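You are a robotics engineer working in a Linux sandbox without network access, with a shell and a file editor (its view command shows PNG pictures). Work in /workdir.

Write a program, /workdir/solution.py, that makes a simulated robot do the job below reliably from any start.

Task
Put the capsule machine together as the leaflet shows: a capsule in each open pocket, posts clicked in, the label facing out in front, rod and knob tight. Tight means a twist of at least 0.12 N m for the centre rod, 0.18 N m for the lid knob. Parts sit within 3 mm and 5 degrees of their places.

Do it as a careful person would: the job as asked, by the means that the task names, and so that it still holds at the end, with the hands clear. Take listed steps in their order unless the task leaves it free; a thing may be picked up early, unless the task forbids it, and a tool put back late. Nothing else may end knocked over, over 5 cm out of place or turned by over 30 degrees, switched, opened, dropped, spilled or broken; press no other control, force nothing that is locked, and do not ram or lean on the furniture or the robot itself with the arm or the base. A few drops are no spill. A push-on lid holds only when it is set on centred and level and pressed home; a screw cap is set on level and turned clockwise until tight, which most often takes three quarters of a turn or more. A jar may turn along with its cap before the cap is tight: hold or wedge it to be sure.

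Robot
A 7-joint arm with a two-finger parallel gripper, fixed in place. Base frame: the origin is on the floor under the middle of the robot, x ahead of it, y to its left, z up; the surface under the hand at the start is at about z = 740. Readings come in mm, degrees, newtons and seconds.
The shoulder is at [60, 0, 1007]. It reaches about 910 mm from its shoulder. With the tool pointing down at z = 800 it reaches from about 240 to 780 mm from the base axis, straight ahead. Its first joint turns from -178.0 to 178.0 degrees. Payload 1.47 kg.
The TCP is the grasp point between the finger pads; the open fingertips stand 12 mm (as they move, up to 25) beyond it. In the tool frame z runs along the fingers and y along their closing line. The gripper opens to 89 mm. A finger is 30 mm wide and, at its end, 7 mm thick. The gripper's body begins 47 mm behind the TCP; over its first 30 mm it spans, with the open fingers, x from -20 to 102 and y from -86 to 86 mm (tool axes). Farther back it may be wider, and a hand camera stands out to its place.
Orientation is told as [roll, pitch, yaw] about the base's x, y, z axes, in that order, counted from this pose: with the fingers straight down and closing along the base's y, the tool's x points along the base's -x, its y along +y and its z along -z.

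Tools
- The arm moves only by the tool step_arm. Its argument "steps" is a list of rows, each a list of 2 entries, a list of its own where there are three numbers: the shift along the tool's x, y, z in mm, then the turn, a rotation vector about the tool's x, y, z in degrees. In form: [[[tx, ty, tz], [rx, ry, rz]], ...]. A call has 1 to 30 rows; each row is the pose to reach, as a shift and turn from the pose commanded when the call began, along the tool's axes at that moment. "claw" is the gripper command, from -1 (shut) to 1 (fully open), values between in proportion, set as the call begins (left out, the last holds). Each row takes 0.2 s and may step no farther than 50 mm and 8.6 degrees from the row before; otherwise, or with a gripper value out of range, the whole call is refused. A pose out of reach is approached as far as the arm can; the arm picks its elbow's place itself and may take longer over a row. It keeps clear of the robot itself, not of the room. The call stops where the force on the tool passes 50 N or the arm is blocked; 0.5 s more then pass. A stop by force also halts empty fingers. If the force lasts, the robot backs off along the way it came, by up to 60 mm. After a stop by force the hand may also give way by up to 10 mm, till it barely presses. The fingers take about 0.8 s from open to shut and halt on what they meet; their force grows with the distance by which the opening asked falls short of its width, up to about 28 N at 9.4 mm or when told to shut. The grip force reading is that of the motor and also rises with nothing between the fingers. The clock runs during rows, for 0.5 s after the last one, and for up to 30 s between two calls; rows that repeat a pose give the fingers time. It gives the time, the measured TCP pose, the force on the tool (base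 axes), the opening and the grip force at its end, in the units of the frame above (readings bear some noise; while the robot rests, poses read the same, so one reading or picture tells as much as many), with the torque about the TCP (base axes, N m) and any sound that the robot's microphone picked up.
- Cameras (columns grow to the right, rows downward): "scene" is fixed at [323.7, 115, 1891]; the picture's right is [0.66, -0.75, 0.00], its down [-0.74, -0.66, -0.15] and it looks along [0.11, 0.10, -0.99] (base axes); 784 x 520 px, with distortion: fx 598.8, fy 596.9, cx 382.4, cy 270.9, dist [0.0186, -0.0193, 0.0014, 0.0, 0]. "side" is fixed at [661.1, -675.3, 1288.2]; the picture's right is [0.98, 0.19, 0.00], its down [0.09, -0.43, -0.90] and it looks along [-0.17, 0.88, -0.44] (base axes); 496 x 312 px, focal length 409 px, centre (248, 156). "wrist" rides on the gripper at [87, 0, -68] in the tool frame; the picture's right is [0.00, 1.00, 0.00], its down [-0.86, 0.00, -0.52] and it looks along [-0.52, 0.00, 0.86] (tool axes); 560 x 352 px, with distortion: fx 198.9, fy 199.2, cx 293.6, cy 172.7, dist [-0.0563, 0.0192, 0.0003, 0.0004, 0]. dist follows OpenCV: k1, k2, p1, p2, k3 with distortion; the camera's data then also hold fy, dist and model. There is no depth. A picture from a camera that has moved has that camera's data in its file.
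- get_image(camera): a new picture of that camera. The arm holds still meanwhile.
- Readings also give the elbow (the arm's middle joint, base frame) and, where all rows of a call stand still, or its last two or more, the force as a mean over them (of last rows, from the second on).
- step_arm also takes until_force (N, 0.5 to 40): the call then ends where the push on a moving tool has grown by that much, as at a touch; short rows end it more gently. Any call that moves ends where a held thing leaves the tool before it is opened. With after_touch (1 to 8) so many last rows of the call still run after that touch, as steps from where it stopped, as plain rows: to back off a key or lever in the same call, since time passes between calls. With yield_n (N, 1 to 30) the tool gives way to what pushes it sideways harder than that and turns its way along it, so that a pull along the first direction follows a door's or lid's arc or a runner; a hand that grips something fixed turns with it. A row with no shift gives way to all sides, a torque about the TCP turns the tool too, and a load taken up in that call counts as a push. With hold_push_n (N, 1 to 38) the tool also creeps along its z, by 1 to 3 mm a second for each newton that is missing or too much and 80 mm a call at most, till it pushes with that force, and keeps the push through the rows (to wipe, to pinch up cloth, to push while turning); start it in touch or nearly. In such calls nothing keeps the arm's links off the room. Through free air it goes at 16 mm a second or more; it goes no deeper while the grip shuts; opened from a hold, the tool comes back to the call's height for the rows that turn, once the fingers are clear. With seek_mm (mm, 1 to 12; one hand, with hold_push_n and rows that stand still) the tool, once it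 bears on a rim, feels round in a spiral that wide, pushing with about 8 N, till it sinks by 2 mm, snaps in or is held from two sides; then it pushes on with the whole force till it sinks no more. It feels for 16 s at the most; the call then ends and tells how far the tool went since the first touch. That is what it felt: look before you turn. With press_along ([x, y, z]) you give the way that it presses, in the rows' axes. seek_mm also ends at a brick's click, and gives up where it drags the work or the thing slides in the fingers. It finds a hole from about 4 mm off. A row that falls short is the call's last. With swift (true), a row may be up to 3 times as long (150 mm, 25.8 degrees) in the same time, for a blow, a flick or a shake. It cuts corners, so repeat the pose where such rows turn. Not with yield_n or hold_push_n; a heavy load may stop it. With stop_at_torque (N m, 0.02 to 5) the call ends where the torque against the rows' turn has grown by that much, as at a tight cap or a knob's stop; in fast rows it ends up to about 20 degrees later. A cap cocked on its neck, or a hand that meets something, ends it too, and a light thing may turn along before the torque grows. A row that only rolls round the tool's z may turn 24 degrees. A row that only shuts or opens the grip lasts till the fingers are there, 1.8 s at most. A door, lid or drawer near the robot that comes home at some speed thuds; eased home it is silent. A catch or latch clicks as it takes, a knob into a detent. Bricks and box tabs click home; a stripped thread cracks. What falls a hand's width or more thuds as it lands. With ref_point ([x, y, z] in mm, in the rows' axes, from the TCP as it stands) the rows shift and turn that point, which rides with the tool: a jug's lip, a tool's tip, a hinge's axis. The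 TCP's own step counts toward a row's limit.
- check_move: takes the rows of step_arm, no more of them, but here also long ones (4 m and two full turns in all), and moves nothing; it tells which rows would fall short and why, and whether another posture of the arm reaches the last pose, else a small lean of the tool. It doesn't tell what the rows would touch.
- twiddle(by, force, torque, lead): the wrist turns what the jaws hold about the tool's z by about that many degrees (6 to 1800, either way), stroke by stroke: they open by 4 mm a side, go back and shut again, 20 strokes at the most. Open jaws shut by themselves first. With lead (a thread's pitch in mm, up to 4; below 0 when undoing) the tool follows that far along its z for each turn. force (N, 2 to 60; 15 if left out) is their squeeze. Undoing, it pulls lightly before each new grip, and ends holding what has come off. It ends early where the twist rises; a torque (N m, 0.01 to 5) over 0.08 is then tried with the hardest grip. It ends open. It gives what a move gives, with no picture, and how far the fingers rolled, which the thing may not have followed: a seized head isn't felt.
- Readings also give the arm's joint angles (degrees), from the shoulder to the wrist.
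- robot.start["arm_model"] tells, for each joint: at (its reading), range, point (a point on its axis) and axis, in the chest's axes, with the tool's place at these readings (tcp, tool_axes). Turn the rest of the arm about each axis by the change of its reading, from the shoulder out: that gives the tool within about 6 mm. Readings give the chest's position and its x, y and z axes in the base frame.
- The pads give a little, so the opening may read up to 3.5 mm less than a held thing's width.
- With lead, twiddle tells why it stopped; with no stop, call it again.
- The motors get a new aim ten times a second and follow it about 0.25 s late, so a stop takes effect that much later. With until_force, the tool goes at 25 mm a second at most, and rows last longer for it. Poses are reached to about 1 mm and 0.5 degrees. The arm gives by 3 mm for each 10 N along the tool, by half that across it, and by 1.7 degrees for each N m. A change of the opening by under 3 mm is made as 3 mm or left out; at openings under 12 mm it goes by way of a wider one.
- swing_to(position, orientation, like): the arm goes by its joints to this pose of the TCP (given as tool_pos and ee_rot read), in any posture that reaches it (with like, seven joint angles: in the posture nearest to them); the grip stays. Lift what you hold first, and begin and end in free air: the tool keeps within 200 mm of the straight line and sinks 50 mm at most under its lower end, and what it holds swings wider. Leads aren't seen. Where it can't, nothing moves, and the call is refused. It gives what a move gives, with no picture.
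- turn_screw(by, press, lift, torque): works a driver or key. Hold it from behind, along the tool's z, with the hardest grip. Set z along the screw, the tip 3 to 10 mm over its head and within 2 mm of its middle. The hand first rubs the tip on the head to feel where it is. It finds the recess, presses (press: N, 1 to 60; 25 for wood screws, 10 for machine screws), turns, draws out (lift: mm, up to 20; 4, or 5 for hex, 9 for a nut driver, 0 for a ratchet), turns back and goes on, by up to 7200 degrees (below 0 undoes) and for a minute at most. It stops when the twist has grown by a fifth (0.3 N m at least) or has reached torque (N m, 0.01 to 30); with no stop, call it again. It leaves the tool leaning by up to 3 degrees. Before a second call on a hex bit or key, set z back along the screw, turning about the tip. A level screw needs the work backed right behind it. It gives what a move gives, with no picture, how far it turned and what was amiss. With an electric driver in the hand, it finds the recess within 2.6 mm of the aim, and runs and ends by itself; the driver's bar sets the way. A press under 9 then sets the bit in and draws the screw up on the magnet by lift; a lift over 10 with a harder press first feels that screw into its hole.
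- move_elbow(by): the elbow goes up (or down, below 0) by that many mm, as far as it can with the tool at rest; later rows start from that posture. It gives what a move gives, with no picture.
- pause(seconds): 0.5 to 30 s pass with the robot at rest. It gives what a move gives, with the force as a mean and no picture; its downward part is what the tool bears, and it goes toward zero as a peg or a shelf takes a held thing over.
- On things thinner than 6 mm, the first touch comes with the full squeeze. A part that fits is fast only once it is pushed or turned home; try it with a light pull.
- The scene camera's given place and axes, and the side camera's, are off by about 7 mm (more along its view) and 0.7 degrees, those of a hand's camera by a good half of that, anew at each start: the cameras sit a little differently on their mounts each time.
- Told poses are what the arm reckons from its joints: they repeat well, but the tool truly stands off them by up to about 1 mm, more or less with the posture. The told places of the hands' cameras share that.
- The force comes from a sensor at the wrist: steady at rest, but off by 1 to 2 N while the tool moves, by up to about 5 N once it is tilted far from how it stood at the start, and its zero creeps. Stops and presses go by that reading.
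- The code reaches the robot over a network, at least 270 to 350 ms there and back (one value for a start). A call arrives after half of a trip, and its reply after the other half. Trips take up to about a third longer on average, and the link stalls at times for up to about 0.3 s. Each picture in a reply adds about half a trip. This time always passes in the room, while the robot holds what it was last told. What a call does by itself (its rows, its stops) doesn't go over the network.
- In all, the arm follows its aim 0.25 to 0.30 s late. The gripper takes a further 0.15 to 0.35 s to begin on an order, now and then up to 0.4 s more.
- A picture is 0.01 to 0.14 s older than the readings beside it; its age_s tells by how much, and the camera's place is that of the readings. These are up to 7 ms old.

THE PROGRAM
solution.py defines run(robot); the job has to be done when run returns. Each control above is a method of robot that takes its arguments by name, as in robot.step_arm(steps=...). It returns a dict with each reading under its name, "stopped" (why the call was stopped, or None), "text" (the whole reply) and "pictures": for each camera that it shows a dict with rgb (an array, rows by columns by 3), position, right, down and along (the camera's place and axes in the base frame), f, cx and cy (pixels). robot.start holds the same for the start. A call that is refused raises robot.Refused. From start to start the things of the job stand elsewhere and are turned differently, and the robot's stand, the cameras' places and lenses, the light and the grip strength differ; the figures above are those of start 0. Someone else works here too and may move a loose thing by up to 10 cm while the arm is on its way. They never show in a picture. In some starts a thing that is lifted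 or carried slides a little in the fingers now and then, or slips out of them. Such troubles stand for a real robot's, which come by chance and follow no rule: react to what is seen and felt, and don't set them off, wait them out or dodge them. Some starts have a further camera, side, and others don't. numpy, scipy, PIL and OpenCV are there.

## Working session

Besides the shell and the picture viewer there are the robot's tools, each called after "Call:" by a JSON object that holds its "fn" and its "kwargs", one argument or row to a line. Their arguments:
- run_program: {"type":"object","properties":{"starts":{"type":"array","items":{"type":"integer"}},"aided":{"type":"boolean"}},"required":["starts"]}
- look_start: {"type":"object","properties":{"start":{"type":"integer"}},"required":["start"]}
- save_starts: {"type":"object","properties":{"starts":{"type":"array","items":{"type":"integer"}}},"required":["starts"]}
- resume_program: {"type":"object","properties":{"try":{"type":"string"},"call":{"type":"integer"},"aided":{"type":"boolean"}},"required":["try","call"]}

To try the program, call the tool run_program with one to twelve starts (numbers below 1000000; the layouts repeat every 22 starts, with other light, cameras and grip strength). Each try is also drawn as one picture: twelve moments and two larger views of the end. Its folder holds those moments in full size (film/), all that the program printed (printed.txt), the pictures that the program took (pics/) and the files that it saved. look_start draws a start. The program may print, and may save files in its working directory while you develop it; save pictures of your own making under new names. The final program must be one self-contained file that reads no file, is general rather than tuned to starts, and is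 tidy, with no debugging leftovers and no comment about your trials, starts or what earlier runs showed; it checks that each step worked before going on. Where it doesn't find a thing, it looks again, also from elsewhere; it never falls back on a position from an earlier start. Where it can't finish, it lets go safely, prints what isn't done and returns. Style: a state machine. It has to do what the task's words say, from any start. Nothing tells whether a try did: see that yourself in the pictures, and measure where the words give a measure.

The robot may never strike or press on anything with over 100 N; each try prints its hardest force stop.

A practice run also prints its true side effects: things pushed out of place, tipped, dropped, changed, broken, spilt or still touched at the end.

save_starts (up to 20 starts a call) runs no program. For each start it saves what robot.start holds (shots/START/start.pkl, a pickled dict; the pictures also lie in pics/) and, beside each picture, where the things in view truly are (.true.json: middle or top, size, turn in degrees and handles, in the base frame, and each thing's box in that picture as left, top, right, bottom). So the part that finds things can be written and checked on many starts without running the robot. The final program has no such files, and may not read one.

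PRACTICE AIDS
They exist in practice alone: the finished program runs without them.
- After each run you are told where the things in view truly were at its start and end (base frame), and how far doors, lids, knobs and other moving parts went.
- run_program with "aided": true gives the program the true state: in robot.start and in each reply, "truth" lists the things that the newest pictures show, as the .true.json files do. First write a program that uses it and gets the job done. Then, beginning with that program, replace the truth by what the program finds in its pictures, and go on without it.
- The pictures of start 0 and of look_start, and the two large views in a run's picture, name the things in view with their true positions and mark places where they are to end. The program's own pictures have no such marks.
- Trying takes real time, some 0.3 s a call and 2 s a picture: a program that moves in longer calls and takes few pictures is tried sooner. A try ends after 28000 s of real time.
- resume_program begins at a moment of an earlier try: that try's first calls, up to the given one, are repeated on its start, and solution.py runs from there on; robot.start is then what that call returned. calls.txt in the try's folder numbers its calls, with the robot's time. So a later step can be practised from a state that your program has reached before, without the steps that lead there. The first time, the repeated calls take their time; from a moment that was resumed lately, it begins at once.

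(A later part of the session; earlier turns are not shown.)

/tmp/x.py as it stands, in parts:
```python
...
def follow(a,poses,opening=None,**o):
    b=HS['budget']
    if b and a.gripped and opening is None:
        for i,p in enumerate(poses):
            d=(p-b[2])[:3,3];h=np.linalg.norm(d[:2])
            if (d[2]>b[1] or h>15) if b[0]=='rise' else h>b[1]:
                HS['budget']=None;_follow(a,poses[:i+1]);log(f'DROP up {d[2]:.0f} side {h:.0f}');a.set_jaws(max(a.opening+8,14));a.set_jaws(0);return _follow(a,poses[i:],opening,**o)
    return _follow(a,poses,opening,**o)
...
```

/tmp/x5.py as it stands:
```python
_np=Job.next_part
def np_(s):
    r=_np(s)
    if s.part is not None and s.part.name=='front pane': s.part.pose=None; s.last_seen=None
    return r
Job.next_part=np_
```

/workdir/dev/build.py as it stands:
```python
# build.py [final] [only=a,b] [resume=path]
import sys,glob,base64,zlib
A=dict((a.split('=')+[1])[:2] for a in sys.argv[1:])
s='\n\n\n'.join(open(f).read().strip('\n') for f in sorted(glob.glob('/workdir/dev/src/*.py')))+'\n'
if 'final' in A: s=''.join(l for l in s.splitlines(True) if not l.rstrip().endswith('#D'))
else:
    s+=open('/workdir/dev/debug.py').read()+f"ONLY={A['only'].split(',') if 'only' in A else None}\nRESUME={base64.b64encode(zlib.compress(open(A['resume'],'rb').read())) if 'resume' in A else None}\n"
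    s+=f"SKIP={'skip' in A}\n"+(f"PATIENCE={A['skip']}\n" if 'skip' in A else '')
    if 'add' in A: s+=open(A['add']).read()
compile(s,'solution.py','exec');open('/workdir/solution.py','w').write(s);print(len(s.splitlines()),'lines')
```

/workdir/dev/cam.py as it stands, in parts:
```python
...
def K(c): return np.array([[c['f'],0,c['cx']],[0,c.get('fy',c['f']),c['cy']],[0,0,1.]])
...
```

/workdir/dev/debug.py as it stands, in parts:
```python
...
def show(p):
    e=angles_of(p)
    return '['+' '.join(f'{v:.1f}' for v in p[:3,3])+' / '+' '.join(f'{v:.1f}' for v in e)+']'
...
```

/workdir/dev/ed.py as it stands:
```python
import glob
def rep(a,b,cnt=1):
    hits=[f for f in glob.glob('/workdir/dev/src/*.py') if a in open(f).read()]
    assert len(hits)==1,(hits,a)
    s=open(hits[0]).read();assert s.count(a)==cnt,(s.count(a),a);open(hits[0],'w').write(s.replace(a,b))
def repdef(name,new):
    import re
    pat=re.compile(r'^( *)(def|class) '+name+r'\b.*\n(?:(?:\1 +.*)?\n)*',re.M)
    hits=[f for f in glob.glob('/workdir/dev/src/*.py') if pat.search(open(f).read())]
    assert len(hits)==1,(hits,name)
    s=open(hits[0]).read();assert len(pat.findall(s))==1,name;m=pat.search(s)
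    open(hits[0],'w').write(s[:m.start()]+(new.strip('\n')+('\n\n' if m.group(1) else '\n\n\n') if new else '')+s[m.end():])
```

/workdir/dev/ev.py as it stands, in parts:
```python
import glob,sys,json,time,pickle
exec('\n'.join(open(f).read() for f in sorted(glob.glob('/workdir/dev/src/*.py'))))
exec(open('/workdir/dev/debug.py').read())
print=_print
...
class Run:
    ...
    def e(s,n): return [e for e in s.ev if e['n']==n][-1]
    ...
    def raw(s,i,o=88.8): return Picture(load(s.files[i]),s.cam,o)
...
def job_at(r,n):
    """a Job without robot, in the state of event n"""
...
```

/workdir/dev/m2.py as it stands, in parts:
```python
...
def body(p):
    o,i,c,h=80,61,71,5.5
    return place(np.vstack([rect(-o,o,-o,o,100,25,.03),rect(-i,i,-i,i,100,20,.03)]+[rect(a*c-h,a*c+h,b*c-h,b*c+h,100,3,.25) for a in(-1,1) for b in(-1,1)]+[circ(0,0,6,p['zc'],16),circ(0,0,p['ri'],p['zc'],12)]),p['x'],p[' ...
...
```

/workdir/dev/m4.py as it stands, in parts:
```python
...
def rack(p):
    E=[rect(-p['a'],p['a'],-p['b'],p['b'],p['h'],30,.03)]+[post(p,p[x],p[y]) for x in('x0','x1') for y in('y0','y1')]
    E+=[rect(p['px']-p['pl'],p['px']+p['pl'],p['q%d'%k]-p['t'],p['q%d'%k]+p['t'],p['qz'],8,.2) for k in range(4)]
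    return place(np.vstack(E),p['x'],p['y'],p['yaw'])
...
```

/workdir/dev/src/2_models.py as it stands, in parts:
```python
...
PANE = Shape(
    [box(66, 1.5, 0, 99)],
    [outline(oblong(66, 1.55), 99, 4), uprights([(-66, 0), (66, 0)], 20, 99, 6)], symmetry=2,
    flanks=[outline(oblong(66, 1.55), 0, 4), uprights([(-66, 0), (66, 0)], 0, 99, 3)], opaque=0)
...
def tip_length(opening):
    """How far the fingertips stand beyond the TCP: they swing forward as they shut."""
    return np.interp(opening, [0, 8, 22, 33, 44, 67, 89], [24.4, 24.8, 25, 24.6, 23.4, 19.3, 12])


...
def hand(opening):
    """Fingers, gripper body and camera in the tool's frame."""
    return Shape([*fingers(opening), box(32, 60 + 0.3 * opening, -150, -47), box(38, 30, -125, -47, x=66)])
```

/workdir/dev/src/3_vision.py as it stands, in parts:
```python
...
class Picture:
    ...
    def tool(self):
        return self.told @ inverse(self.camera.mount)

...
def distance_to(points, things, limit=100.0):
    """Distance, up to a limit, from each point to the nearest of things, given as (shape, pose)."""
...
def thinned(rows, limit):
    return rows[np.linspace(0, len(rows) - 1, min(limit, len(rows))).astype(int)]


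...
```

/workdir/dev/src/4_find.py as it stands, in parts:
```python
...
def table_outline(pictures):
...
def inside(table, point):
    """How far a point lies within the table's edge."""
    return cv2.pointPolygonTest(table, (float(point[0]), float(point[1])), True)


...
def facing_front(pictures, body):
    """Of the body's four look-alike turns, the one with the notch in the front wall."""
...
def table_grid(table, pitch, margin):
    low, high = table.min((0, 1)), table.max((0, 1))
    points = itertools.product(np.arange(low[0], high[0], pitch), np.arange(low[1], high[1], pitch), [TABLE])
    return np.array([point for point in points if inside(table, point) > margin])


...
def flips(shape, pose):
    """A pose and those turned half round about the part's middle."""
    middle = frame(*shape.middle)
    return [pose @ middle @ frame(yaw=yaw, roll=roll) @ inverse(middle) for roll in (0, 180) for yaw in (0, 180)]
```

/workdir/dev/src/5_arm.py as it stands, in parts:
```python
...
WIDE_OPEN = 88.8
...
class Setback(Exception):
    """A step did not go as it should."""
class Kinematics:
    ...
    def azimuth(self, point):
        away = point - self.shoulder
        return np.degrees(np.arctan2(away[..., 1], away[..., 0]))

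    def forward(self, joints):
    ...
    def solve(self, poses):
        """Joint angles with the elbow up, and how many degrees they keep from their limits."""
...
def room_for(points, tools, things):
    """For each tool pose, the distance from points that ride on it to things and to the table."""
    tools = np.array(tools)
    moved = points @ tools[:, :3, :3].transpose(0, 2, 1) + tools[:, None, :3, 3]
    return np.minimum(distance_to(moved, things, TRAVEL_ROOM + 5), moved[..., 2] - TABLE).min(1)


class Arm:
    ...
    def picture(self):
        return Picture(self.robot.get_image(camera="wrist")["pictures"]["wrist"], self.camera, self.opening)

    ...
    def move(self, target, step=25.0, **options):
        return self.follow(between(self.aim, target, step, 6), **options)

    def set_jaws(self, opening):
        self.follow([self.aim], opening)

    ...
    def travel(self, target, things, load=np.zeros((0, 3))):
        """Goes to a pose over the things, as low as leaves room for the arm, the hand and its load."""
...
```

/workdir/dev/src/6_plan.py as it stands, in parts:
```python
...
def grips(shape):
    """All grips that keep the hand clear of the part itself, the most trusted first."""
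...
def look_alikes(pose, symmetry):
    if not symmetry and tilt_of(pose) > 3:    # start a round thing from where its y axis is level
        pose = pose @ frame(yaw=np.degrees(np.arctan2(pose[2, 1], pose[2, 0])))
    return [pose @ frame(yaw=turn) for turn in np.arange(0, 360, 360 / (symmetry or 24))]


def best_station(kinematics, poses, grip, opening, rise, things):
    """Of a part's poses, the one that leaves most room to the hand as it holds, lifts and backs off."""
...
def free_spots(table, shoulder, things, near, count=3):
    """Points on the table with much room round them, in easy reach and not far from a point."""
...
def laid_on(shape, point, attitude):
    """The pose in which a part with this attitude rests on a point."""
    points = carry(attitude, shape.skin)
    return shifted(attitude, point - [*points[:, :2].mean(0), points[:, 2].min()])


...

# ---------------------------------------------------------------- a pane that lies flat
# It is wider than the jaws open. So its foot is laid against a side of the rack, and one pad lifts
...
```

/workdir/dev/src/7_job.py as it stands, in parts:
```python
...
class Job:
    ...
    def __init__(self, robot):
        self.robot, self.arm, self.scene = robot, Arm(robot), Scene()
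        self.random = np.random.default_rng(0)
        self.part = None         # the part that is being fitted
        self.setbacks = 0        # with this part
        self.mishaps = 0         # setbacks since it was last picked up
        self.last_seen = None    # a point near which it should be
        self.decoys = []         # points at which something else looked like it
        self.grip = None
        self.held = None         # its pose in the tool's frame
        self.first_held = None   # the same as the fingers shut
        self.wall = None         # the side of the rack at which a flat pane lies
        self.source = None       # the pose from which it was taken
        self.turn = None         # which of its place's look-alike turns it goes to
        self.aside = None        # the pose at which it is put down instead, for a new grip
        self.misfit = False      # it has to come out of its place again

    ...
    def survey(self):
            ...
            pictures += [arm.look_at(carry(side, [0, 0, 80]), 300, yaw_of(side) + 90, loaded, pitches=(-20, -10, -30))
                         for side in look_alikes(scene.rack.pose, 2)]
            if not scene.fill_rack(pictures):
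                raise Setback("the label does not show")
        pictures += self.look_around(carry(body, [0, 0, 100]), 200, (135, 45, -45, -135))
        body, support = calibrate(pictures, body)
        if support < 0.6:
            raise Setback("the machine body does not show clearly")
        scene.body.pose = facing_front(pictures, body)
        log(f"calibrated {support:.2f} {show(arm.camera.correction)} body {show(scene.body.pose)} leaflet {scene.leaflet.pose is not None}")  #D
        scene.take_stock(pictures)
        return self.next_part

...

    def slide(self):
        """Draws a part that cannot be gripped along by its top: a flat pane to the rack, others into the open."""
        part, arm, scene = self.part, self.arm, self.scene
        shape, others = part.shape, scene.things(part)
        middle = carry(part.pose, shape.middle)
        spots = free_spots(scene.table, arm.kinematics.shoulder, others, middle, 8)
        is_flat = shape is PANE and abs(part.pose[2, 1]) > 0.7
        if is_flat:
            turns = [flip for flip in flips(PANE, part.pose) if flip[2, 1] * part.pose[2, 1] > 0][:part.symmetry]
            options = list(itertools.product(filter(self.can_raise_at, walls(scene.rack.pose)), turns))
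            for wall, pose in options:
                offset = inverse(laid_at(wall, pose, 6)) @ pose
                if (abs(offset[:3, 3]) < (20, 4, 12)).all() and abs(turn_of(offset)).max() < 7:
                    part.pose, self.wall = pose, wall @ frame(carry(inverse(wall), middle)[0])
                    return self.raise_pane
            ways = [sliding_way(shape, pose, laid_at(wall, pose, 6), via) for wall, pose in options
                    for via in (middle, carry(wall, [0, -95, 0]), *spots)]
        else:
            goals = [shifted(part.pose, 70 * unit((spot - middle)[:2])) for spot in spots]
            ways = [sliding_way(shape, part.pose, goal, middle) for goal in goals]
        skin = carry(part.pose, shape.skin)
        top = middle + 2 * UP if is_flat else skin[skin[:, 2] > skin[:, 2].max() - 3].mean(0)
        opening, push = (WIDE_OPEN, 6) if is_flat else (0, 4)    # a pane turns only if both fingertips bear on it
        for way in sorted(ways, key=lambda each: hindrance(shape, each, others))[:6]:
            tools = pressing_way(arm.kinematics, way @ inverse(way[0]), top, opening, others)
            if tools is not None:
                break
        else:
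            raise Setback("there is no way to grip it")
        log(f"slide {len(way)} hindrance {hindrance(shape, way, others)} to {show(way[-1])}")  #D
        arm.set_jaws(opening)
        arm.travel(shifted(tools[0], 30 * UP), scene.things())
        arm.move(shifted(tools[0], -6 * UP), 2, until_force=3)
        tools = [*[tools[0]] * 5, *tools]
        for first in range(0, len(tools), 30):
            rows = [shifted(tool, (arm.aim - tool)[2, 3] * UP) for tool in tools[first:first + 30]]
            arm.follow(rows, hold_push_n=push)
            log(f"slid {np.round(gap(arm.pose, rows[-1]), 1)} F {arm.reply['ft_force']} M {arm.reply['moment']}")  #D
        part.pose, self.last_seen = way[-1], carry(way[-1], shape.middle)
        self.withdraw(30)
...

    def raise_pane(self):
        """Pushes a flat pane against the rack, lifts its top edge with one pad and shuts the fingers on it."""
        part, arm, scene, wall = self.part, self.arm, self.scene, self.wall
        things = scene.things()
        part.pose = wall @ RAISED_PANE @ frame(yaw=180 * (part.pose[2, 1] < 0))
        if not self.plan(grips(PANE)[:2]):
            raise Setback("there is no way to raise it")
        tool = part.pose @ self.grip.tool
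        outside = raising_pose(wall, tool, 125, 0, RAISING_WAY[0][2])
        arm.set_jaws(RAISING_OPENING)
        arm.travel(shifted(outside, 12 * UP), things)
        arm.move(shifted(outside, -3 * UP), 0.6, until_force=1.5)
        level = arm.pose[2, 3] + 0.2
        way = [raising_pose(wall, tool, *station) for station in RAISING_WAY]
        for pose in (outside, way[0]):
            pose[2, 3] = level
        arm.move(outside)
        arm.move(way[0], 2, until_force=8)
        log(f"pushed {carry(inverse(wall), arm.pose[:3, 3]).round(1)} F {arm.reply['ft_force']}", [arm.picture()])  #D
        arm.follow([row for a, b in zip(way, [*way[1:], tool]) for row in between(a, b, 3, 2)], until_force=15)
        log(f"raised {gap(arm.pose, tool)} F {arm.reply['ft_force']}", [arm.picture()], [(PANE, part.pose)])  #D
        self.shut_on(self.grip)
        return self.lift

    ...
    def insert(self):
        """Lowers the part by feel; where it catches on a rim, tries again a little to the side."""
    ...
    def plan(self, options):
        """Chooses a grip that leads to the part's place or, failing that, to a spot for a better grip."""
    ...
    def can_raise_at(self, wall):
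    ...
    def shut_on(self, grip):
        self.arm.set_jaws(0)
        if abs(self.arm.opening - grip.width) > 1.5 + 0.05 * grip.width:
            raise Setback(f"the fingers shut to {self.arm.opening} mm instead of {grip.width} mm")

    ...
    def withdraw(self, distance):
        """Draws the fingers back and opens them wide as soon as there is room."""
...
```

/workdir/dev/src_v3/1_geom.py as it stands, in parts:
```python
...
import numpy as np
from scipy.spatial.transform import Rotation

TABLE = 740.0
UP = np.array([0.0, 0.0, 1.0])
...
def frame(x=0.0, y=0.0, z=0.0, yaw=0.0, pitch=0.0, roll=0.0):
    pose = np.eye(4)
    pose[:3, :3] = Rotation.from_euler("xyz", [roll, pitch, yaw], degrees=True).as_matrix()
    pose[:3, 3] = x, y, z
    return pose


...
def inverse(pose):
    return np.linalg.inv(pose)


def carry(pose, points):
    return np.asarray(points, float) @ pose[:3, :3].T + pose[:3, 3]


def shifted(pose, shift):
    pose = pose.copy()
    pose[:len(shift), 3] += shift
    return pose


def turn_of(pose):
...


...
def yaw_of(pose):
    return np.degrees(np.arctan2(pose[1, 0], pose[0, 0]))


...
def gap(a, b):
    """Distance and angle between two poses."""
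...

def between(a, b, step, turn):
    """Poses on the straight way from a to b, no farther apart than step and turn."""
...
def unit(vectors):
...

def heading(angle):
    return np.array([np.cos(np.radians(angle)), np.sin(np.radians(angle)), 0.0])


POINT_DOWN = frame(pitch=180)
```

View /workdir/m.png

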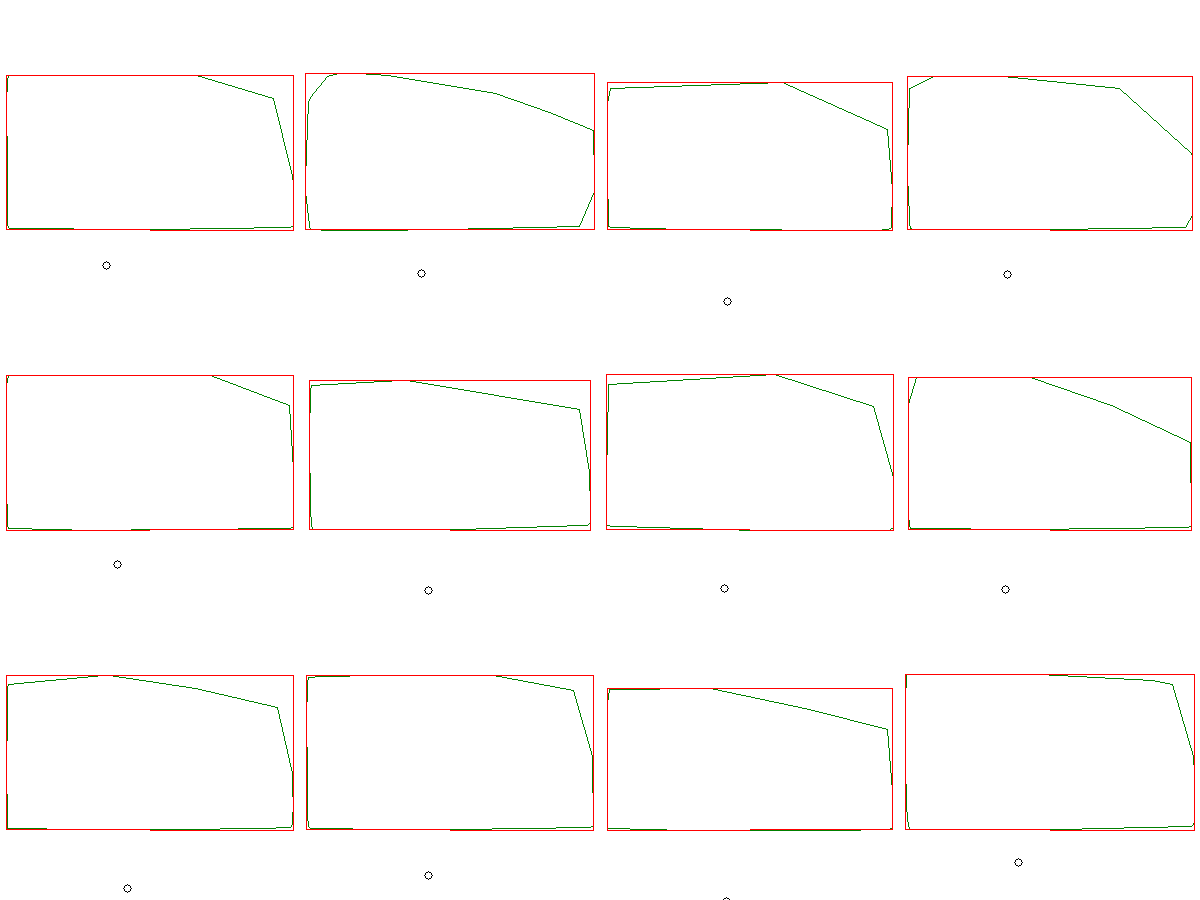

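```bash
cd /workdir && cat > /tmp/e.py <<'EOF'
import sys; sys.path.insert(0,'/workdir/dev')
from ed import *
f='/workdir/dev/src/6_plan.py';s=open(f).read();i=s.index('# ---------------------------------------------------------------- a pane that lies flat')
s=s[:i]+'''# ---------------------------------------------------------------- sliding a part
# A pane that lies flat is wider than the jaws open. So it is slid part way over the table's edge,
# where one pad gets under it and tips it up about its foot till both fingers get round it.

OVERHANG = 28.0
RAISING_LEAN = 45.0
RAISING_OPENING = 34.0
RAISING_WAY = [(116, 15), (112, -7), (88, -8.5), (83, 10)]    # distance and elevation of the lower pad's tip


def pivots(table, shoulder):
    """Where the foot of a pane lies that overhangs the table's near edge; y points away from the edge."""
    corners = cv2.boxPoints(cv2.minAreaRect(table))
    a, b = min(zip(corners, np.roll(corners, -1, 0)), key=lambda side: np.linalg.norm(sum(side) / 2 - shoulder[:2]))
    edge = [frame(*point, TABLE, bearing(b - a)) for point in np.linspace(a, b, 27)[3:-3]]
    return [pose @ frame(y=PANE.height - OVERHANG - inside(table, pose[:3, 3])) for pose in edge]


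def tipped(pivot, pane, lean):
    """The pose of a pane, with the same face up, that leans from a pivot toward the table's edge."""
    return pivot @ frame(z=1.5, roll=lean) @ frame(yaw=180 * (pane[2, 1] < 0))


def raising_way(pivot, tool):
    """Poses of the hand that lead its lower pad round and under a pane's edge, and on to tool."""
    pad = carry(tool, [0, -np.sign(tool[2, 1]) * RAISING_OPENING / 2, tip_length(RAISING_OPENING)])
    return [*(shifted(tool, carry(pivot @ frame(roll=-elevation), [0, -distance, 0]) - pad)
              for distance, elevation in RAISING_WAY), tool]


def roomy_routes(table, shoulder, things, start, ends):
    """For each end, the cost and the points of a route that keeps clear of things, and where it has room to turn."""
    grid = np.vstack([start, *ends, table_grid(table, 20, 20)])
    grid[:, 2] = TABLE + 10
    reach = np.linalg.norm((grid - shoulder)[:, :2], axis=1)
    room = np.min([distance_to(grid, things, 100), [inside(table, point) + 30 for point in grid],
                   reach - 190, 810 - reach], 0)
    steps = cdist(grid, grid)
    weights = (steps < 46) * (steps + 1) * (1 + (np.maximum(100 - room, 0) / 10) ** 3)
    costs, before = dijkstra(weights, indices=0, return_predecessors=True)
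    for end in range(1, len(ends) + 1):
        route = [end]
        while before[route[0]] >= 0:
            route.insert(0, before[route[0]])
        yield costs[end], grid[route], np.argmax(np.minimum(room[route], 98))


def sliding_moves(route, turn=0.0, where=0):
    """Moves that take a part along a route and turn it at one of its points. There it also goes round
    in small circles, since the table then holds it back less."""
    circling = [frame(*(route[where] + 12 * heading(15 * yaw))[:2], yaw=yaw)
                for yaw in np.linspace(0, turn, int(abs(turn) / 3))]
    corners = [*(frame(*point[:2]) for point in route[:where + 1]), *circling,
               *(frame(*point[:2], yaw=turn) for point in route[where:])]
    way = [pose for a, b in zip(corners, corners[1:]) for pose in between(a, b, 12, 5)]
    return np.array([corners[0], *way]) @ inverse(corners[0])


def pressing_way(kinematics, moves, point, opening, things):
    """Tool poses that keep the fingertips on a point of a sliding part, with the most room; None if there are none."""
    best = 0.0, None
    for yaw in range(0, 360, 30):
        tools = moves @ frame(*point, yaw) @ POINT_DOWN @ frame(z=-tip_length(opening))
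        joints, margins = kinematics.solve(tools)
        if margins.min() > 0 and margins[[0, -1]].min() > 3 and abs(np.diff(joints[:, 6])).max() < 90:
            room = room_for(hand(opening).skin, frame(z=3) @ tools, things)
            best = max(best, (room.mean() * (room.min() > 0), tools), key=lambda entry: entry[0])
    return best[1]


def hindrance(skin, moves, things):
    """How many of a sliding part's moves lead through things, tall ones above all."""
    points, total = np.array([carry(move, thinned(skin, 80)) for move in moves]), 0
    for height, weight in ((3, 1), (28, 5)):
        points[..., 2] = TABLE + height
        total += weight * (distance_to(points, things, 5).min(1) < 3).sum()
    return total
'''
open(f,'w').write(s)
rep('''from scipy.spatial.transform import Rotation''','''from scipy.sparse.csgraph import dijkstra
from scipy.spatial.distance import cdist
from scipy.spatial.transform import Rotation''')
rep('''def heading(angle):''','''def bearing(vectors):
    return np.degrees(np.arctan2(vectors[..., 1], vectors[..., 0]))


def heading(angle):''')
rep('''        away = point - self.shoulder
        return np.degrees(np.arctan2(away[..., 1], away[..., 0]))
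''','''        return bearing(point - self.shoulder)
''')
rep('''        self.wall = None         # the side of the rack at which a flat pane lies
''','')
repdef('slide','''    def slide(self):
        """Draws a part that cannot be gripped into the open by its top."""
        part, scene = self.part, self.scene
        if part.shape is PANE and abs(part.pose[2, 1]) > 0.7:
            return self.slide_pane
        middle, skin = carry(part.pose, part.shape.middle), carry(part.pose, part.shape.skin)
        others = scene.things(part)
        options = [sliding_moves([middle[:2], middle[:2] + 70 * unit((spot - middle)[:2])])
                   for spot in free_spots(scene.table, self.arm.kinematics.shoulder, others, middle, 8)]
        options.sort(key=lambda moves: hindrance(skin, moves, others))
        self.drag(options, skin[skin[:, 2] > skin[:, 2].max() - 3].mean(0), (0,), 4)
        raise Setback("it was slid into the open")

    def slide_pane(self):
        """Draws a flat pane along till its top edge stands out over the table's edge."""
        part, scene, shoulder = self.part, self.scene, self.arm.kinematics.shoulder
        middle = carry(part.pose, PANE.middle)
        alikes = [flip for flip in flips(PANE, part.pose) if flip[2, 1] * part.pose[2, 1] > 0][:part.symmetry]
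        goals = [tipped(pivot, part.pose, 90) for pivot in pivots(scene.table, shoulder) if self.can_raise_at(pivot)]
        for goal, pose in itertools.product(goals, alikes):
            offset = inverse(goal) @ pose
            if (abs(offset[:3, 3]) < (30, 6, 7)).all() and abs(turn_of(offset)).max() < 7:
                part.pose = pose
                return self.raise_pane
        ends = [carry(goal, PANE.middle) for goal in goals]
        routes = sorted(zip(roomy_routes(scene.table, shoulder, scene.things(part), middle, ends), goals),
                        key=lambda entry: entry[0][0])
        options = [sliding_moves(route, min((yaw_of(goal @ inverse(pose)) for pose in alikes), key=abs), where)
                   for (_, route, where), goal in routes[:6]]
        self.drag(options, middle + 2 * UP, (WIDE_OPEN, 0), 6)    # it turns best with the fingertips far apart
        raise Setback("it was slid to the table's edge")
''')
repdef('raise_pane','''    def raise_pane(self):
        """Tips up a pane that overhangs the table's edge, and shuts the fingers on it."""
        part, arm, things = self.part, self.arm, self.scene.things()
        pivot = frame(*part.pose[:2, 3], TABLE, bearing(part.pose[:3, 2]) + 90)
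        part.pose = tipped(pivot, part.pose, RAISING_LEAN)
        if not self.plan(grips(PANE)[:2]):
            raise Setback("there is no way to raise it")
        way = raising_way(pivot, part.pose @ self.grip.tool)
        arm.set_jaws(RAISING_OPENING)
        arm.travel(way[0], things)
        if not arm.follow([row for a, b in zip(way, way[1:]) for row in between(a, b, 4, 2)], until_force=6):
            raise Setback("the fingers ran into something")
        log(f"raised F {arm.reply['ft_force']}", [arm.picture()], [(PANE, part.pose)])  #D
        self.shut_on(self.grip)
        return self.lift
''')
repdef('can_raise_at','''    def can_raise_at(self, pivot):
        grip, kinematics, others = grips(PANE)[0], self.arm.kinematics, self.scene.things(self.part)
        flat, raised = (tipped(pivot, self.part.pose, lean) for lean in (90, RAISING_LEAN))
        pose = best_station(kinematics, look_alikes(raised, 2), grip, RAISING_OPENING, 25, others)[1]
        return (pose is not None and distance_to(carry(flat, PANE.skin), others).min() > 10
                and kinematics.solve(raising_way(pivot, pose @ grip.tool))[1].min() > 8)

    def drag(self, options, top, openings, push):
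        """Bears on a point of the part and takes it through the first of some runs of moves that is in reach."""
        part, arm, scene = self.part, self.arm, self.scene
        for opening, moves in itertools.product(openings, options):
            tools = pressing_way(arm.kinematics, moves, top, opening, scene.things(part))
            if tools is not None:
                break
        else:
            raise Setback("there is no way to grip it")
        log(f"slide {len(moves)} opening {opening} to {show(moves[-1] @ part.pose)}")  #D
        arm.set_jaws(opening)
        arm.travel(shifted(tools[0], 30 * UP), scene.things())
        arm.move(shifted(tools[0], -8 * UP), 2, until_force=3)
        tools = [*[tools[0]] * 5, *tools]
        for first in range(0, len(tools), 15):
            rows = [shifted(tool, (arm.aim - tool)[2, 3] * UP) for tool in tools[first:first + 15]]
            arm.follow(rows, hold_push_n=push)
            log(f"slid {np.round(gap(arm.pose, rows[-1]), 1)} F {arm.reply['ft_force']} M {arm.reply['moment']}")  #D
            if arm.stopped or np.linalg.norm(arm.reply["ft_force"][:2]) > 2 * push + 3:
                break
        part.pose = shifted(arm.pose, (tools[0] - arm.pose)[2, 3] * UP) @ inverse(tools[0]) @ part.pose
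        self.last_seen = carry(part.pose, part.shape.middle)
        self.withdraw(30)
''')
rep('''        scene.body.pose = facing_front(pictures, body)
        log(''','''        scene.body.pose, scene.table = facing_front(pictures, body), table_outline(pictures[:3])
        log(''')
EOF
python3 /tmp/e.py; grep -n "^class Picture" -A50 dev/src/3_vision.py | grep -n "pose" ; cat > dev/t12.py <<'EOF'
# flat pane at random spots: is there a slide plan?
from ev import *
rng=np.random.default_rng(0);im=np.full((900,1600,3),255,np.uint8)
class Done(Exception): pass
def log(s,*a): global LAST;LAST=s
for i,d in enumerate(sorted(glob.glob('/workdir/runs/020_*'))):
    r=Run(d.split('/')[-1]);j=job_at(r,[e['n'] for e in r.ev if e['part']][0]);sc=j.scene;K=j.arm.kinematics
    T2=table_outline([r.raw(k) for k in (1,2,3)]);pv=pivots(sc.table,K.shoulder)
    o=f"{d[-2:]} {np.round(cv2.minAreaRect(T2)[1])} dEdge {[round(inside(T2,p[:3,3])-71) for p in pv[::5]]}";sc.table=T2;pv=pivots(sc.table,K.shoulder)
    for p in sc.parts[:13]: p.seated=p.done=True
    j.part=sc.parts[13];E=pv[10];f=lambda p:(carry(inverse(E),np.c_[np.array(p)[:,:2],np.zeros(len(p))])[:,:2]*[.3,-.3]+[200+400*(i%4),210+300*(i//4)]).astype(np.int32)
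    cv2.polylines(im,[f(T2[:,0])],True,(0,128,0))
    for sh,po in sc.things(j.part): cv2.polylines(im,[cv2.convexHull(f(carry(po,sh.skin)))],True,(0,0,0))
    def drag(options,top,openings,push):
        for op,m in itertools.product(openings,options):
            t=pressing_way(K,m,top,op,sc.things(j.part))
            if t is not None: cv2.polylines(im,[f(t[:,:2,3])],False,(255,0,0) if op else (0,165,255));raise Done(f'{op:.0f}/{len(m)}')
        for m in options[:1]: cv2.polylines(im,[f((m@frame(*top))[:,:2,3])],False,(0,0,255))
        raise Done(f'NONE({len(options)})')
    j.drag=drag;t0=time.time()
    for k in range(4):
        while True:
            c=sc.rack.pose[:3,3]+np.r_[rng.normal(0,130,2),0] if k<3 else sc.body.pose[:3,3]+np.r_[rng.normal(0,130,2),0]
            pose=laid_on(PANE,c,frame(yaw=rng.uniform(0,360),roll=90))
            if inside(sc.table,c)>40 and distance_to(carry(pose,PANE.skin),sc.things(j.part)).min()>1: break
        j.part.pose=pose
        try: j.slide_pane()
        except Done as e: o+=f' {e}'
    print(o,f'{(time.time()-t0)/4:.0f}s',flush=True)
cv2.imwrite('../m.png',im)
EOF
cd dev; ls ../runs/020_start45/pics | head -8; python3 t12.py
```

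```text
15:29-    def pose(self):
33:47-        return self.pixels(carry(inverse(self.pose), points))
39:53-        rays = np.c_[flat, np.ones(len(flat))] @ self.pose[:3, :3].T
40:54-        eye = self.pose[:3, 3]
000_scene.json
000_scene.png
000_side.json
000_side.png
000_wrist.json
000_wrist.png
003_wrist.json
003_wrist.png
36 [1298.  701.] dEdge [6, 6, 4, 5, 6] 0/123 0/91 0/131 0/73 7s
39 [1297.  703.] dEdge [-9, -9, -9, -7, -6] NONE(6) 89/53 89/92 89/68 2s
41 [ 665. 1297.] dEdge [-2, -1, 1, 2, 4] NONE(6) 89/18 NONE(6) NONE(6) 3s
42 [1299.  702.] dEdge [-5, -5, -4, -3, -1] 89/61 89/20 89/69 89/28 1s
43 [ 702. 1299.] dEdge [3, 3, 3, 3, 3] 89/70 89/71 NONE(6) 0/65 1s
44 [ 705. 1295.] dEdge [0, 2, 1, 3, 5] NONE(6) NONE(6) 0/75 89/22 3s
45 [ 703. 1298.] dEdge [-4, -3, -4, -3, -2] 89/46 89/36 NONE(6) 89/76 1s
46 [ 703. 1299.] dEdge [-4, -4, -4, -4, -4] NONE(6) NONE(6) 89/50 89/58 1s
47 [ 703. 1298.] dEdge [-6, -6, -5, -4, -4] 89/42 NONE(6) NONE(6) 0/97 4s
48 [ 704. 1299.] dEdge [3, 1, -1, -3, -4] 0/75 89/95 89/93 89/39 3s
55 [ 644. 1297.] dEdge [0, 0, 1, 2, 2] NONE(6) 89/63 NONE(6) 89/37 3s
57 [1302.  702.] dEdge [-8, -8, -7, -6, -6] NONE(6) NONE(6) 89/62 NONE(6) 3s
```

View /workdir/m.png

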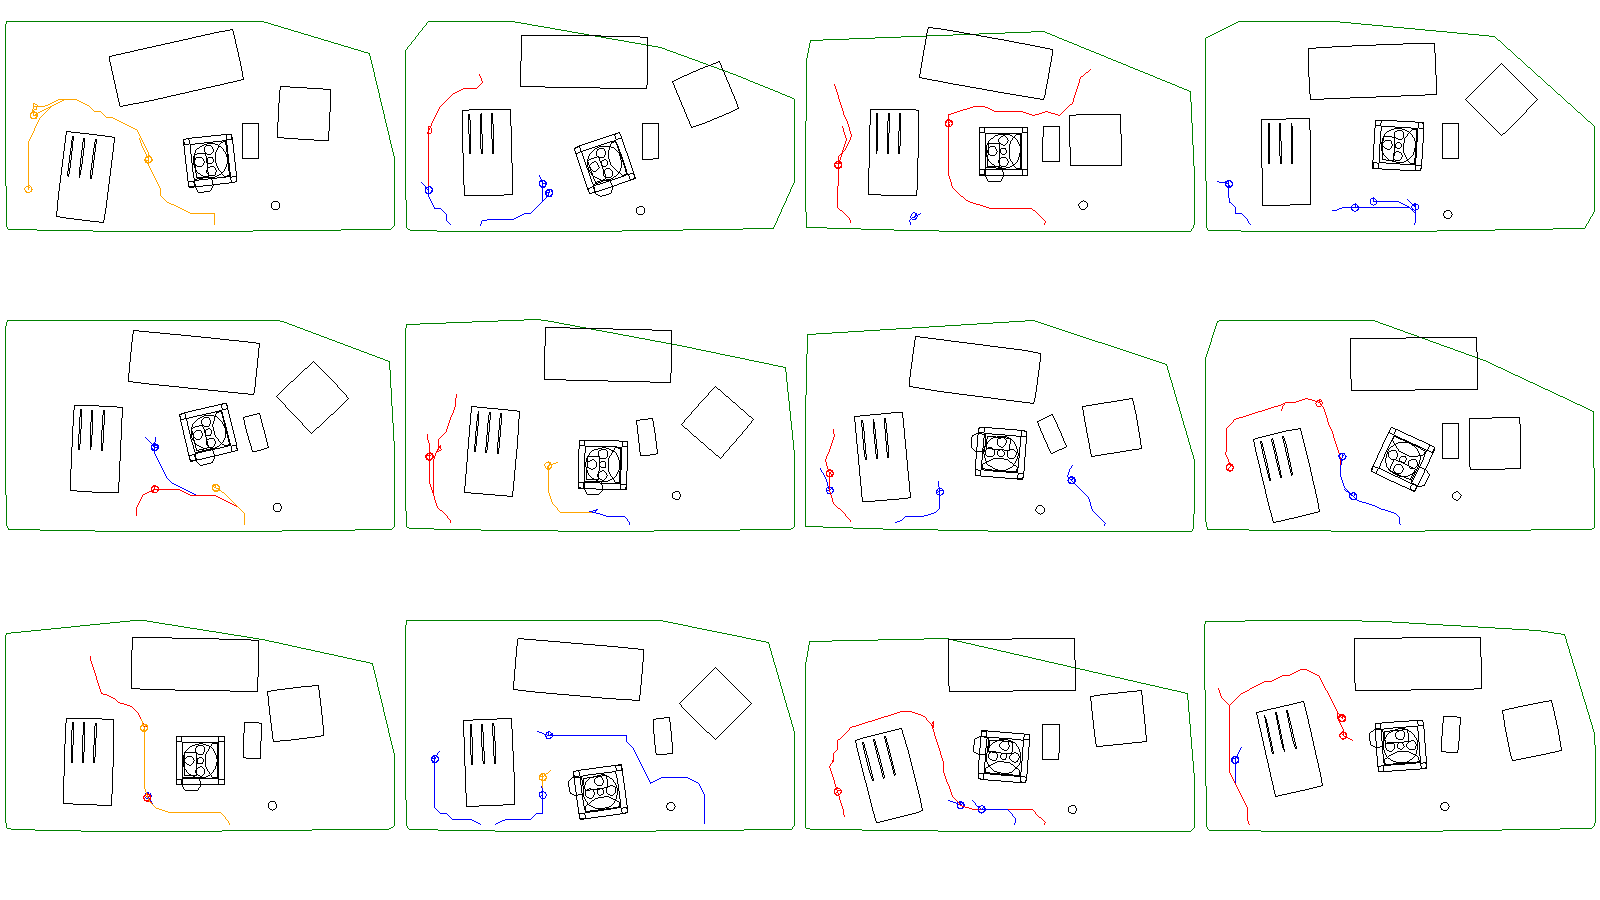

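```bash
cd /workdir && cat > /tmp/e.py <<'EOF'
import sys; sys.path.insert(0,'/workdir/dev')
from ed import *
repdef('pressing_way','''def pressing_way(kinematics, moves, point, opening, things):
    """Tool poses that keep the fingertips on a point of a sliding part, for as many of its moves as may be."""
    best = 5.0, []
    for tilt, yaw in itertools.product((0, 25, -25), range(0, 360, 30)):
        tools = moves @ frame(*point, yaw, tilt) @ POINT_DOWN @ frame(15 * np.sign(tilt), 0, -tip_length(opening))
        joints, margins = kinematics.solve(tools)
        room = room_for(hand(opening).skin, frame(z=10) @ tools, things)
        is_free = (margins > 3) & (room > 4) & (abs(np.diff(joints[:, 6], prepend=joints[0, 6])) < 90)
        count = np.argmin([*is_free, False])
        best = max(best, (count - 0.2 * abs(tilt) + 0.01 * margins[0], tools[:count]), key=lambda entry: entry[0])
    return best[1]
''')
rep('''            return self.slide
        tool =''','''            return self.make_room
        tool =''')
rep('''            return self.slide
        return self.grasp
''','''            return self.make_room
        return self.grasp

    def make_room(self):
        return self.slide_pane if self.part.shape is PANE and abs(self.part.pose[2, 1]) > 0.7 else self.slide
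''')
rep('''        if part.shape is PANE and abs(part.pose[2, 1]) > 0.7:
            return self.slide_pane
''','')
rep('''        self.drag(options, skin[skin[:, 2] > skin[:, 2].max() - 3].mean(0), (0,), 4)
        raise Setback("it was slid into the open")''','''        has_moved = self.drag(options, skin[skin[:, 2] > skin[:, 2].max() - 3].mean(0), 0, 4)
        raise Setback("it was slid into the open" if has_moved else "there is no way to grip it")''')
rep('''        ends = [carry(goal, PANE.middle) for goal in goals]
''','''        ends = [goal[:3, 3] for goal in goals]
''')
rep('''        options = [sliding_moves(route, min((yaw_of(goal @ inverse(pose)) for pose in alikes), key=abs), where)
                   for (_, route, where), goal in routes[:6]]
        self.drag(options, middle + 2 * UP, (WIDE_OPEN, 0), 6)    # it turns best with the fingertips far apart
        raise Setback("it was slid to the table's edge")''','''        options = [sliding_moves([*route, carry(goal, PANE.middle)],
                                 min((yaw_of(goal @ inverse(pose)) for pose in alikes), key=abs), where)
                   for (_, route, where), goal in routes[:6]]
        if not self.drag(options, middle + 2 * UP, WIDE_OPEN, 6):    # it turns only with the fingertips far apart
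            return self.slide
        raise Setback("it was slid toward the table's edge")''')
rep('''    def drag(self, options, top, openings, push):''','''    def drag(self, options, top, opening, push):''')
rep('''        for opening, moves in itertools.product(openings, options):
            tools = pressing_way(arm.kinematics, moves, top, opening, scene.things(part))
            if tools is not None:
                break
        else:
            raise Setback("there is no way to grip it")
        log(f"slide {len(moves)} opening {opening} to {show(moves[-1] @ part.pose)}")  #D
''','''        ways = (pressing_way(arm.kinematics, moves, top, opening, scene.things(part)) for moves in options)
        tools = next(filter(len, ways), None)
        if tools is None:
            return False
        log(f"slide {len(tools)} of {len(options[0])} opening {opening} to {show(tools[-1] @ inverse(tools[0]) @ part.pose)}")  #D
''')
rep('''            arm.follow(rows, hold_push_n=push)
''','''            arm.follow(rows, hold_push_n=push, press_along=(-arm.aim[2, :3]).tolist())
''')
rep('''        self.last_seen = carry(part.pose, part.shape.middle)
        self.withdraw(30)
''','''        self.last_seen = carry(part.pose, part.shape.middle)
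        self.withdraw(30)
        return True
''')
EOF
python3 /tmp/e.py; cd dev; python3 - <<'EOF'
s=open('t12.py').read()
a=s.index('    def drag');b=s.index('    j.drag')
s=s[:a]+'''    def drag(options,top,op,push):
        global o
        for m in options:
            t=pressing_way(K,m,top,op,sc.things(j.part))
            if len(t): cv2.polylines(im,[f(t[:,:2,3])],False,(255,0,0) if op else (0,165,255));o+=f' {op:.0f}:{len(t)}/{len(m)}';j.part.pose=m[len(t)-1]@j.part.pose;return True
        return False
'''+s[b:]
s=s.replace('''        try: j.slide_pane()
        except Done as e: o+=f' {e}'
''','''        o+=' |'
        for it in range(5):
            try:
                n=j.slide_pane()
                if n==j.raise_pane: o+=' OK';break
                n()
            except Setback as e:
                if 'no way' in str(e): o+=' NONE';cv2.circle(im,tuple(map(int,f([carry(j.part.pose,PANE.middle)])[0])),5,(0,0,255),-1);break
''')
open('t12.py','w').write(s)
EOF
python3 t12.py | sed 's/\[.*\] |/|/'
```

```text
36 | 89:70/125 89:16/57 89:28/42 89:16/16 OK | 89:32/93 89:22/63 89:28/42 89:16/16 OK | 89:71/133 89:23/64 89:28/42 89:16/16 OK | 89:52/75 89:25/25 OK 9s
39 | 89:15/75 89:20/61 89:40/40 OK | 89:56/56 OK | 89:98/98 OK | 89:74/74 OK 4s
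41 | NONE | 89:50/50 OK | NONE | NONE 27s
42 | 89:61/61 OK | 89:19/19 OK | 89:73/73 OK | 89:28/28 OK 2s
43 | 89:65/65 OK | 89:57/66 89:11/11 OK | 89:76/85 89:11/11 OK | 89:29/62 89:33/33 OK 4s
44 | NONE | 89:30/82 89:54/54 OK | 89:47/83 89:13/38 89:27/27 OK | 89:30/30 OK 10s
45 | 89:49/82 89:35/35 OK | 89:40/40 OK | 89:61/61 OK | 89:71/71 OK 3s
46 | 89:44/77 89:35/35 OK | 89:69/144 89:26/77 89:53/53 OK | 89:27/52 89:28/28 OK | 89:51/60 89:11/11 OK 5s
47 | 89:29/46 89:19/19 OK | NONE | 89:56/85 89:31/31 OK | 89:82/101 89:21/21 OK 13s
48 | 89:68/123 89:57/57 OK | 89:68/185 89:25/119 89:27/95 89:70/70 OK | 89:92/92 OK | 89:53/97 89:46/46 OK 9s
55 | 89:12/97 NONE | 89:55/55 OK | 89:41/133 89:12/94 NONE | 89:29/39 89:12/12 OK 19s
57 | 89:78/137 89:22/61 89:40/40 OK | 89:49/49 OK | 89:62/62 OK | 89:50/129 89:27/82 89:18/57 89:40/40 OK 7s
```

View /workdir/m.png

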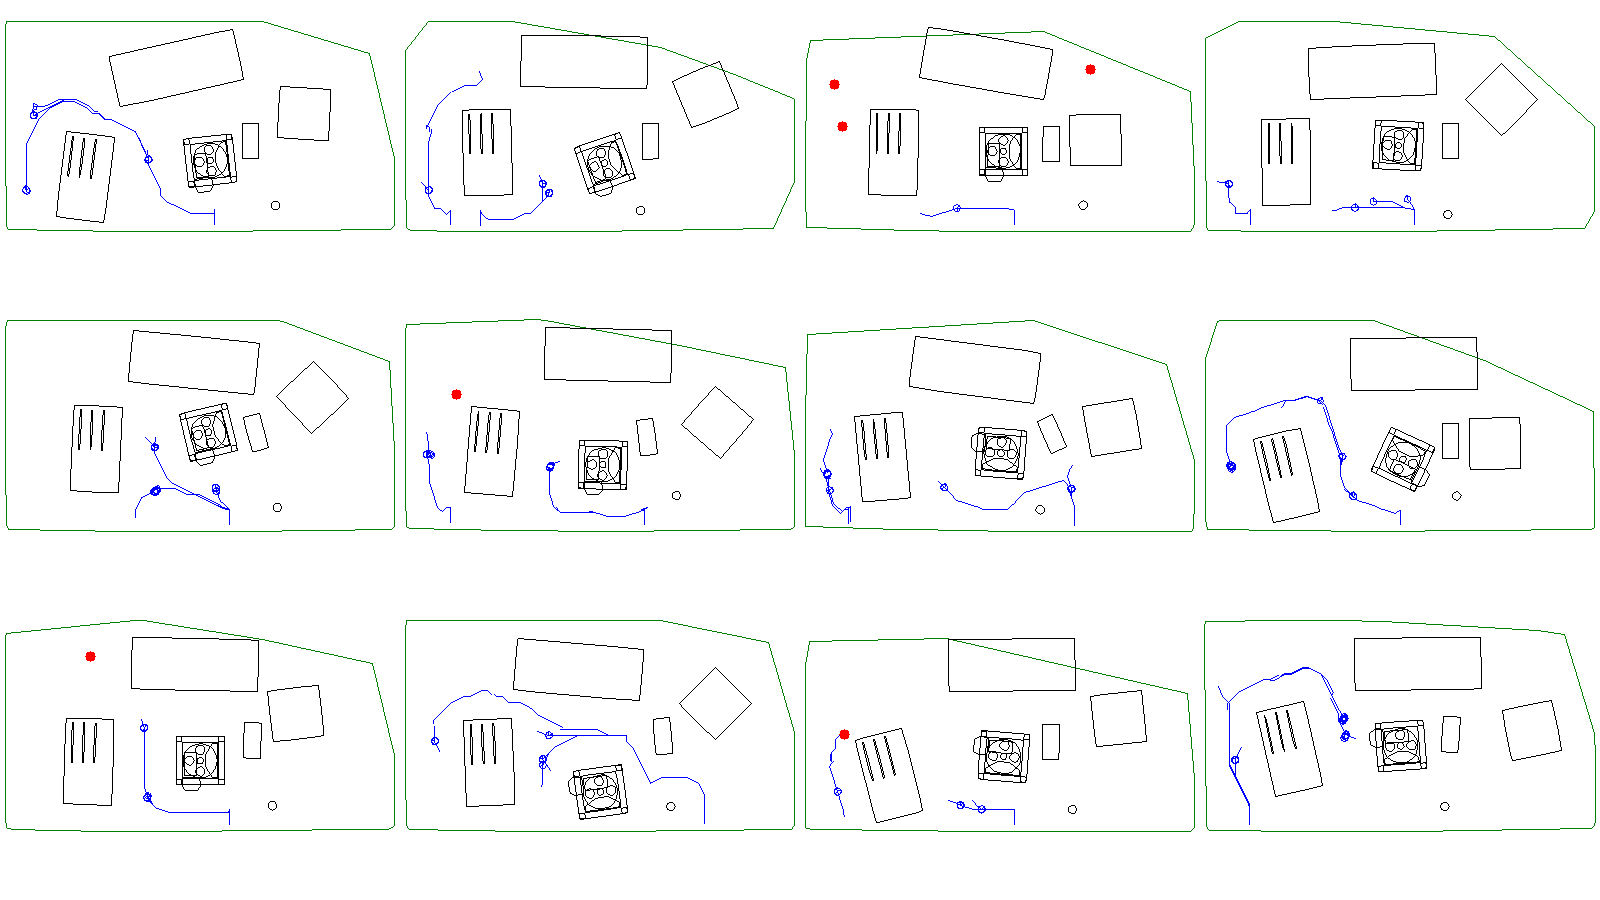

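```bash
cd /workdir && python3 dev/build.py "only=front pane" resume=runs/020_start45/cp334.pkl add=/tmp/x5.py
```

```text
2282 lines
```

Call:
{"fn": "resume_program", "kwargs": {
  "try": "022_start45",
  "call": 393,
  "aided": true
}}

```text
start 45: the program ran to its end; ended at 1211 s after 115 calls; force stops 0; side effects: toy knob on the floor; picture: runs/027_start45/film.png
truly, at the start (base frame, mm): machine body middle [513.0, 302.0, 790.0], turned -139.0 degrees; coin drawer middle [407.0, 143.0, 777.0], turned -94.0 degrees; coin mechanism middle [599.0, 41.0, 769.0], turned -41.0 degrees; deck plate middle [398.0, 473.0, 754.0], turned -67.0 degrees; capsule wheel middle [303.0, 275.0, 755.0], turned -43.0 degrees; brush plate middle [666.0, 181.0, 763.0], turned -113.0 degrees; toy capsule middle [568.0, -29.0, 756.0], turned -46.0 degrees; toy capsule middle [693.0, -64.0, 756.0], turned 109.0 degrees; toy capsule middle [644.0, -22.0, 756.0], turned -75.0 degrees; plain pane middle [220.0, 649.0, 797.0], turned 51.0 degrees; plain pane middle [250.0, 625.0, 797.0], turned 51.0 degrees; plain pane middle [279.0, 601.0, 797.0], turned 51.0 degrees; front pane middle [309.0, 577.0, 797.0], turned 51.0 degrees; machine lid middle [839.0, 103.0, 753.0], turned 145.0 degrees; corner post middle [148.0, 553.0, 806.0], turned -39.0 degrees; corner post middle [190.0, 519.0, 806.0], turned -39.0 degrees
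truly, at the end (base frame, mm): machine body middle [515.0, 301.0, 790.0], turned -137.0 degrees; coin mechanism middle [485.0, 378.0, 811.0], turned -137.0 degrees; deck plate middle [516.0, 299.0, 848.0], turned -138.0 degrees; capsule wheel middle [516.0, 299.0, 854.0], turned -48.0 degrees; brush plate middle [489.0, 273.0, 858.0], turned -138.0 degrees; toy capsule middle [543.0, 324.0, 855.0], turned -1.0 degrees; toy capsule middle [540.0, 273.0, 855.0], turned 91.0 degrees; toy capsule middle [492.0, 326.0, 855.0], turned 29.0 degrees; plain pane middle [220.0, 649.0, 797.0], turned 51.0 degrees; plain pane middle [249.0, 625.0, 797.0], turned 51.0 degrees; plain pane middle [279.0, 602.0, 797.0], turned 51.0 degrees; front pane middle [469.0, 353.0, 890.0], turned -137.0 degrees; machine lid middle [839.0, 103.0, 753.0], turned 145.0 degrees; corner post middle [512.0, 199.0, 884.0], turned -48.0 degrees; corner post middle [416.0, 304.0, 884.0], turned -47.0 degrees; corner post middle [617.0, 295.0, 884.0], turned -47.0 degrees
front pane: it was slid toward the table's edge
front pane: it was slid toward the table's edge
front pane: it was slid toward the table's edge
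front pane: there is no free way for the arm
front pane: there is no free way for the arm
front pane: there is no free way for the arm
front pane: there is no free way for the arm
front pane: there is no free way for the arm
front pane: there is no free way for the arm
front pane: there is no free way for the arm
front pane: there is no free way for the arm
Not done: front pane, plain pane 1, plain pane 2, plain pane 3, lid, lid knob
END calls 449 clock 1211 cpu 44
```

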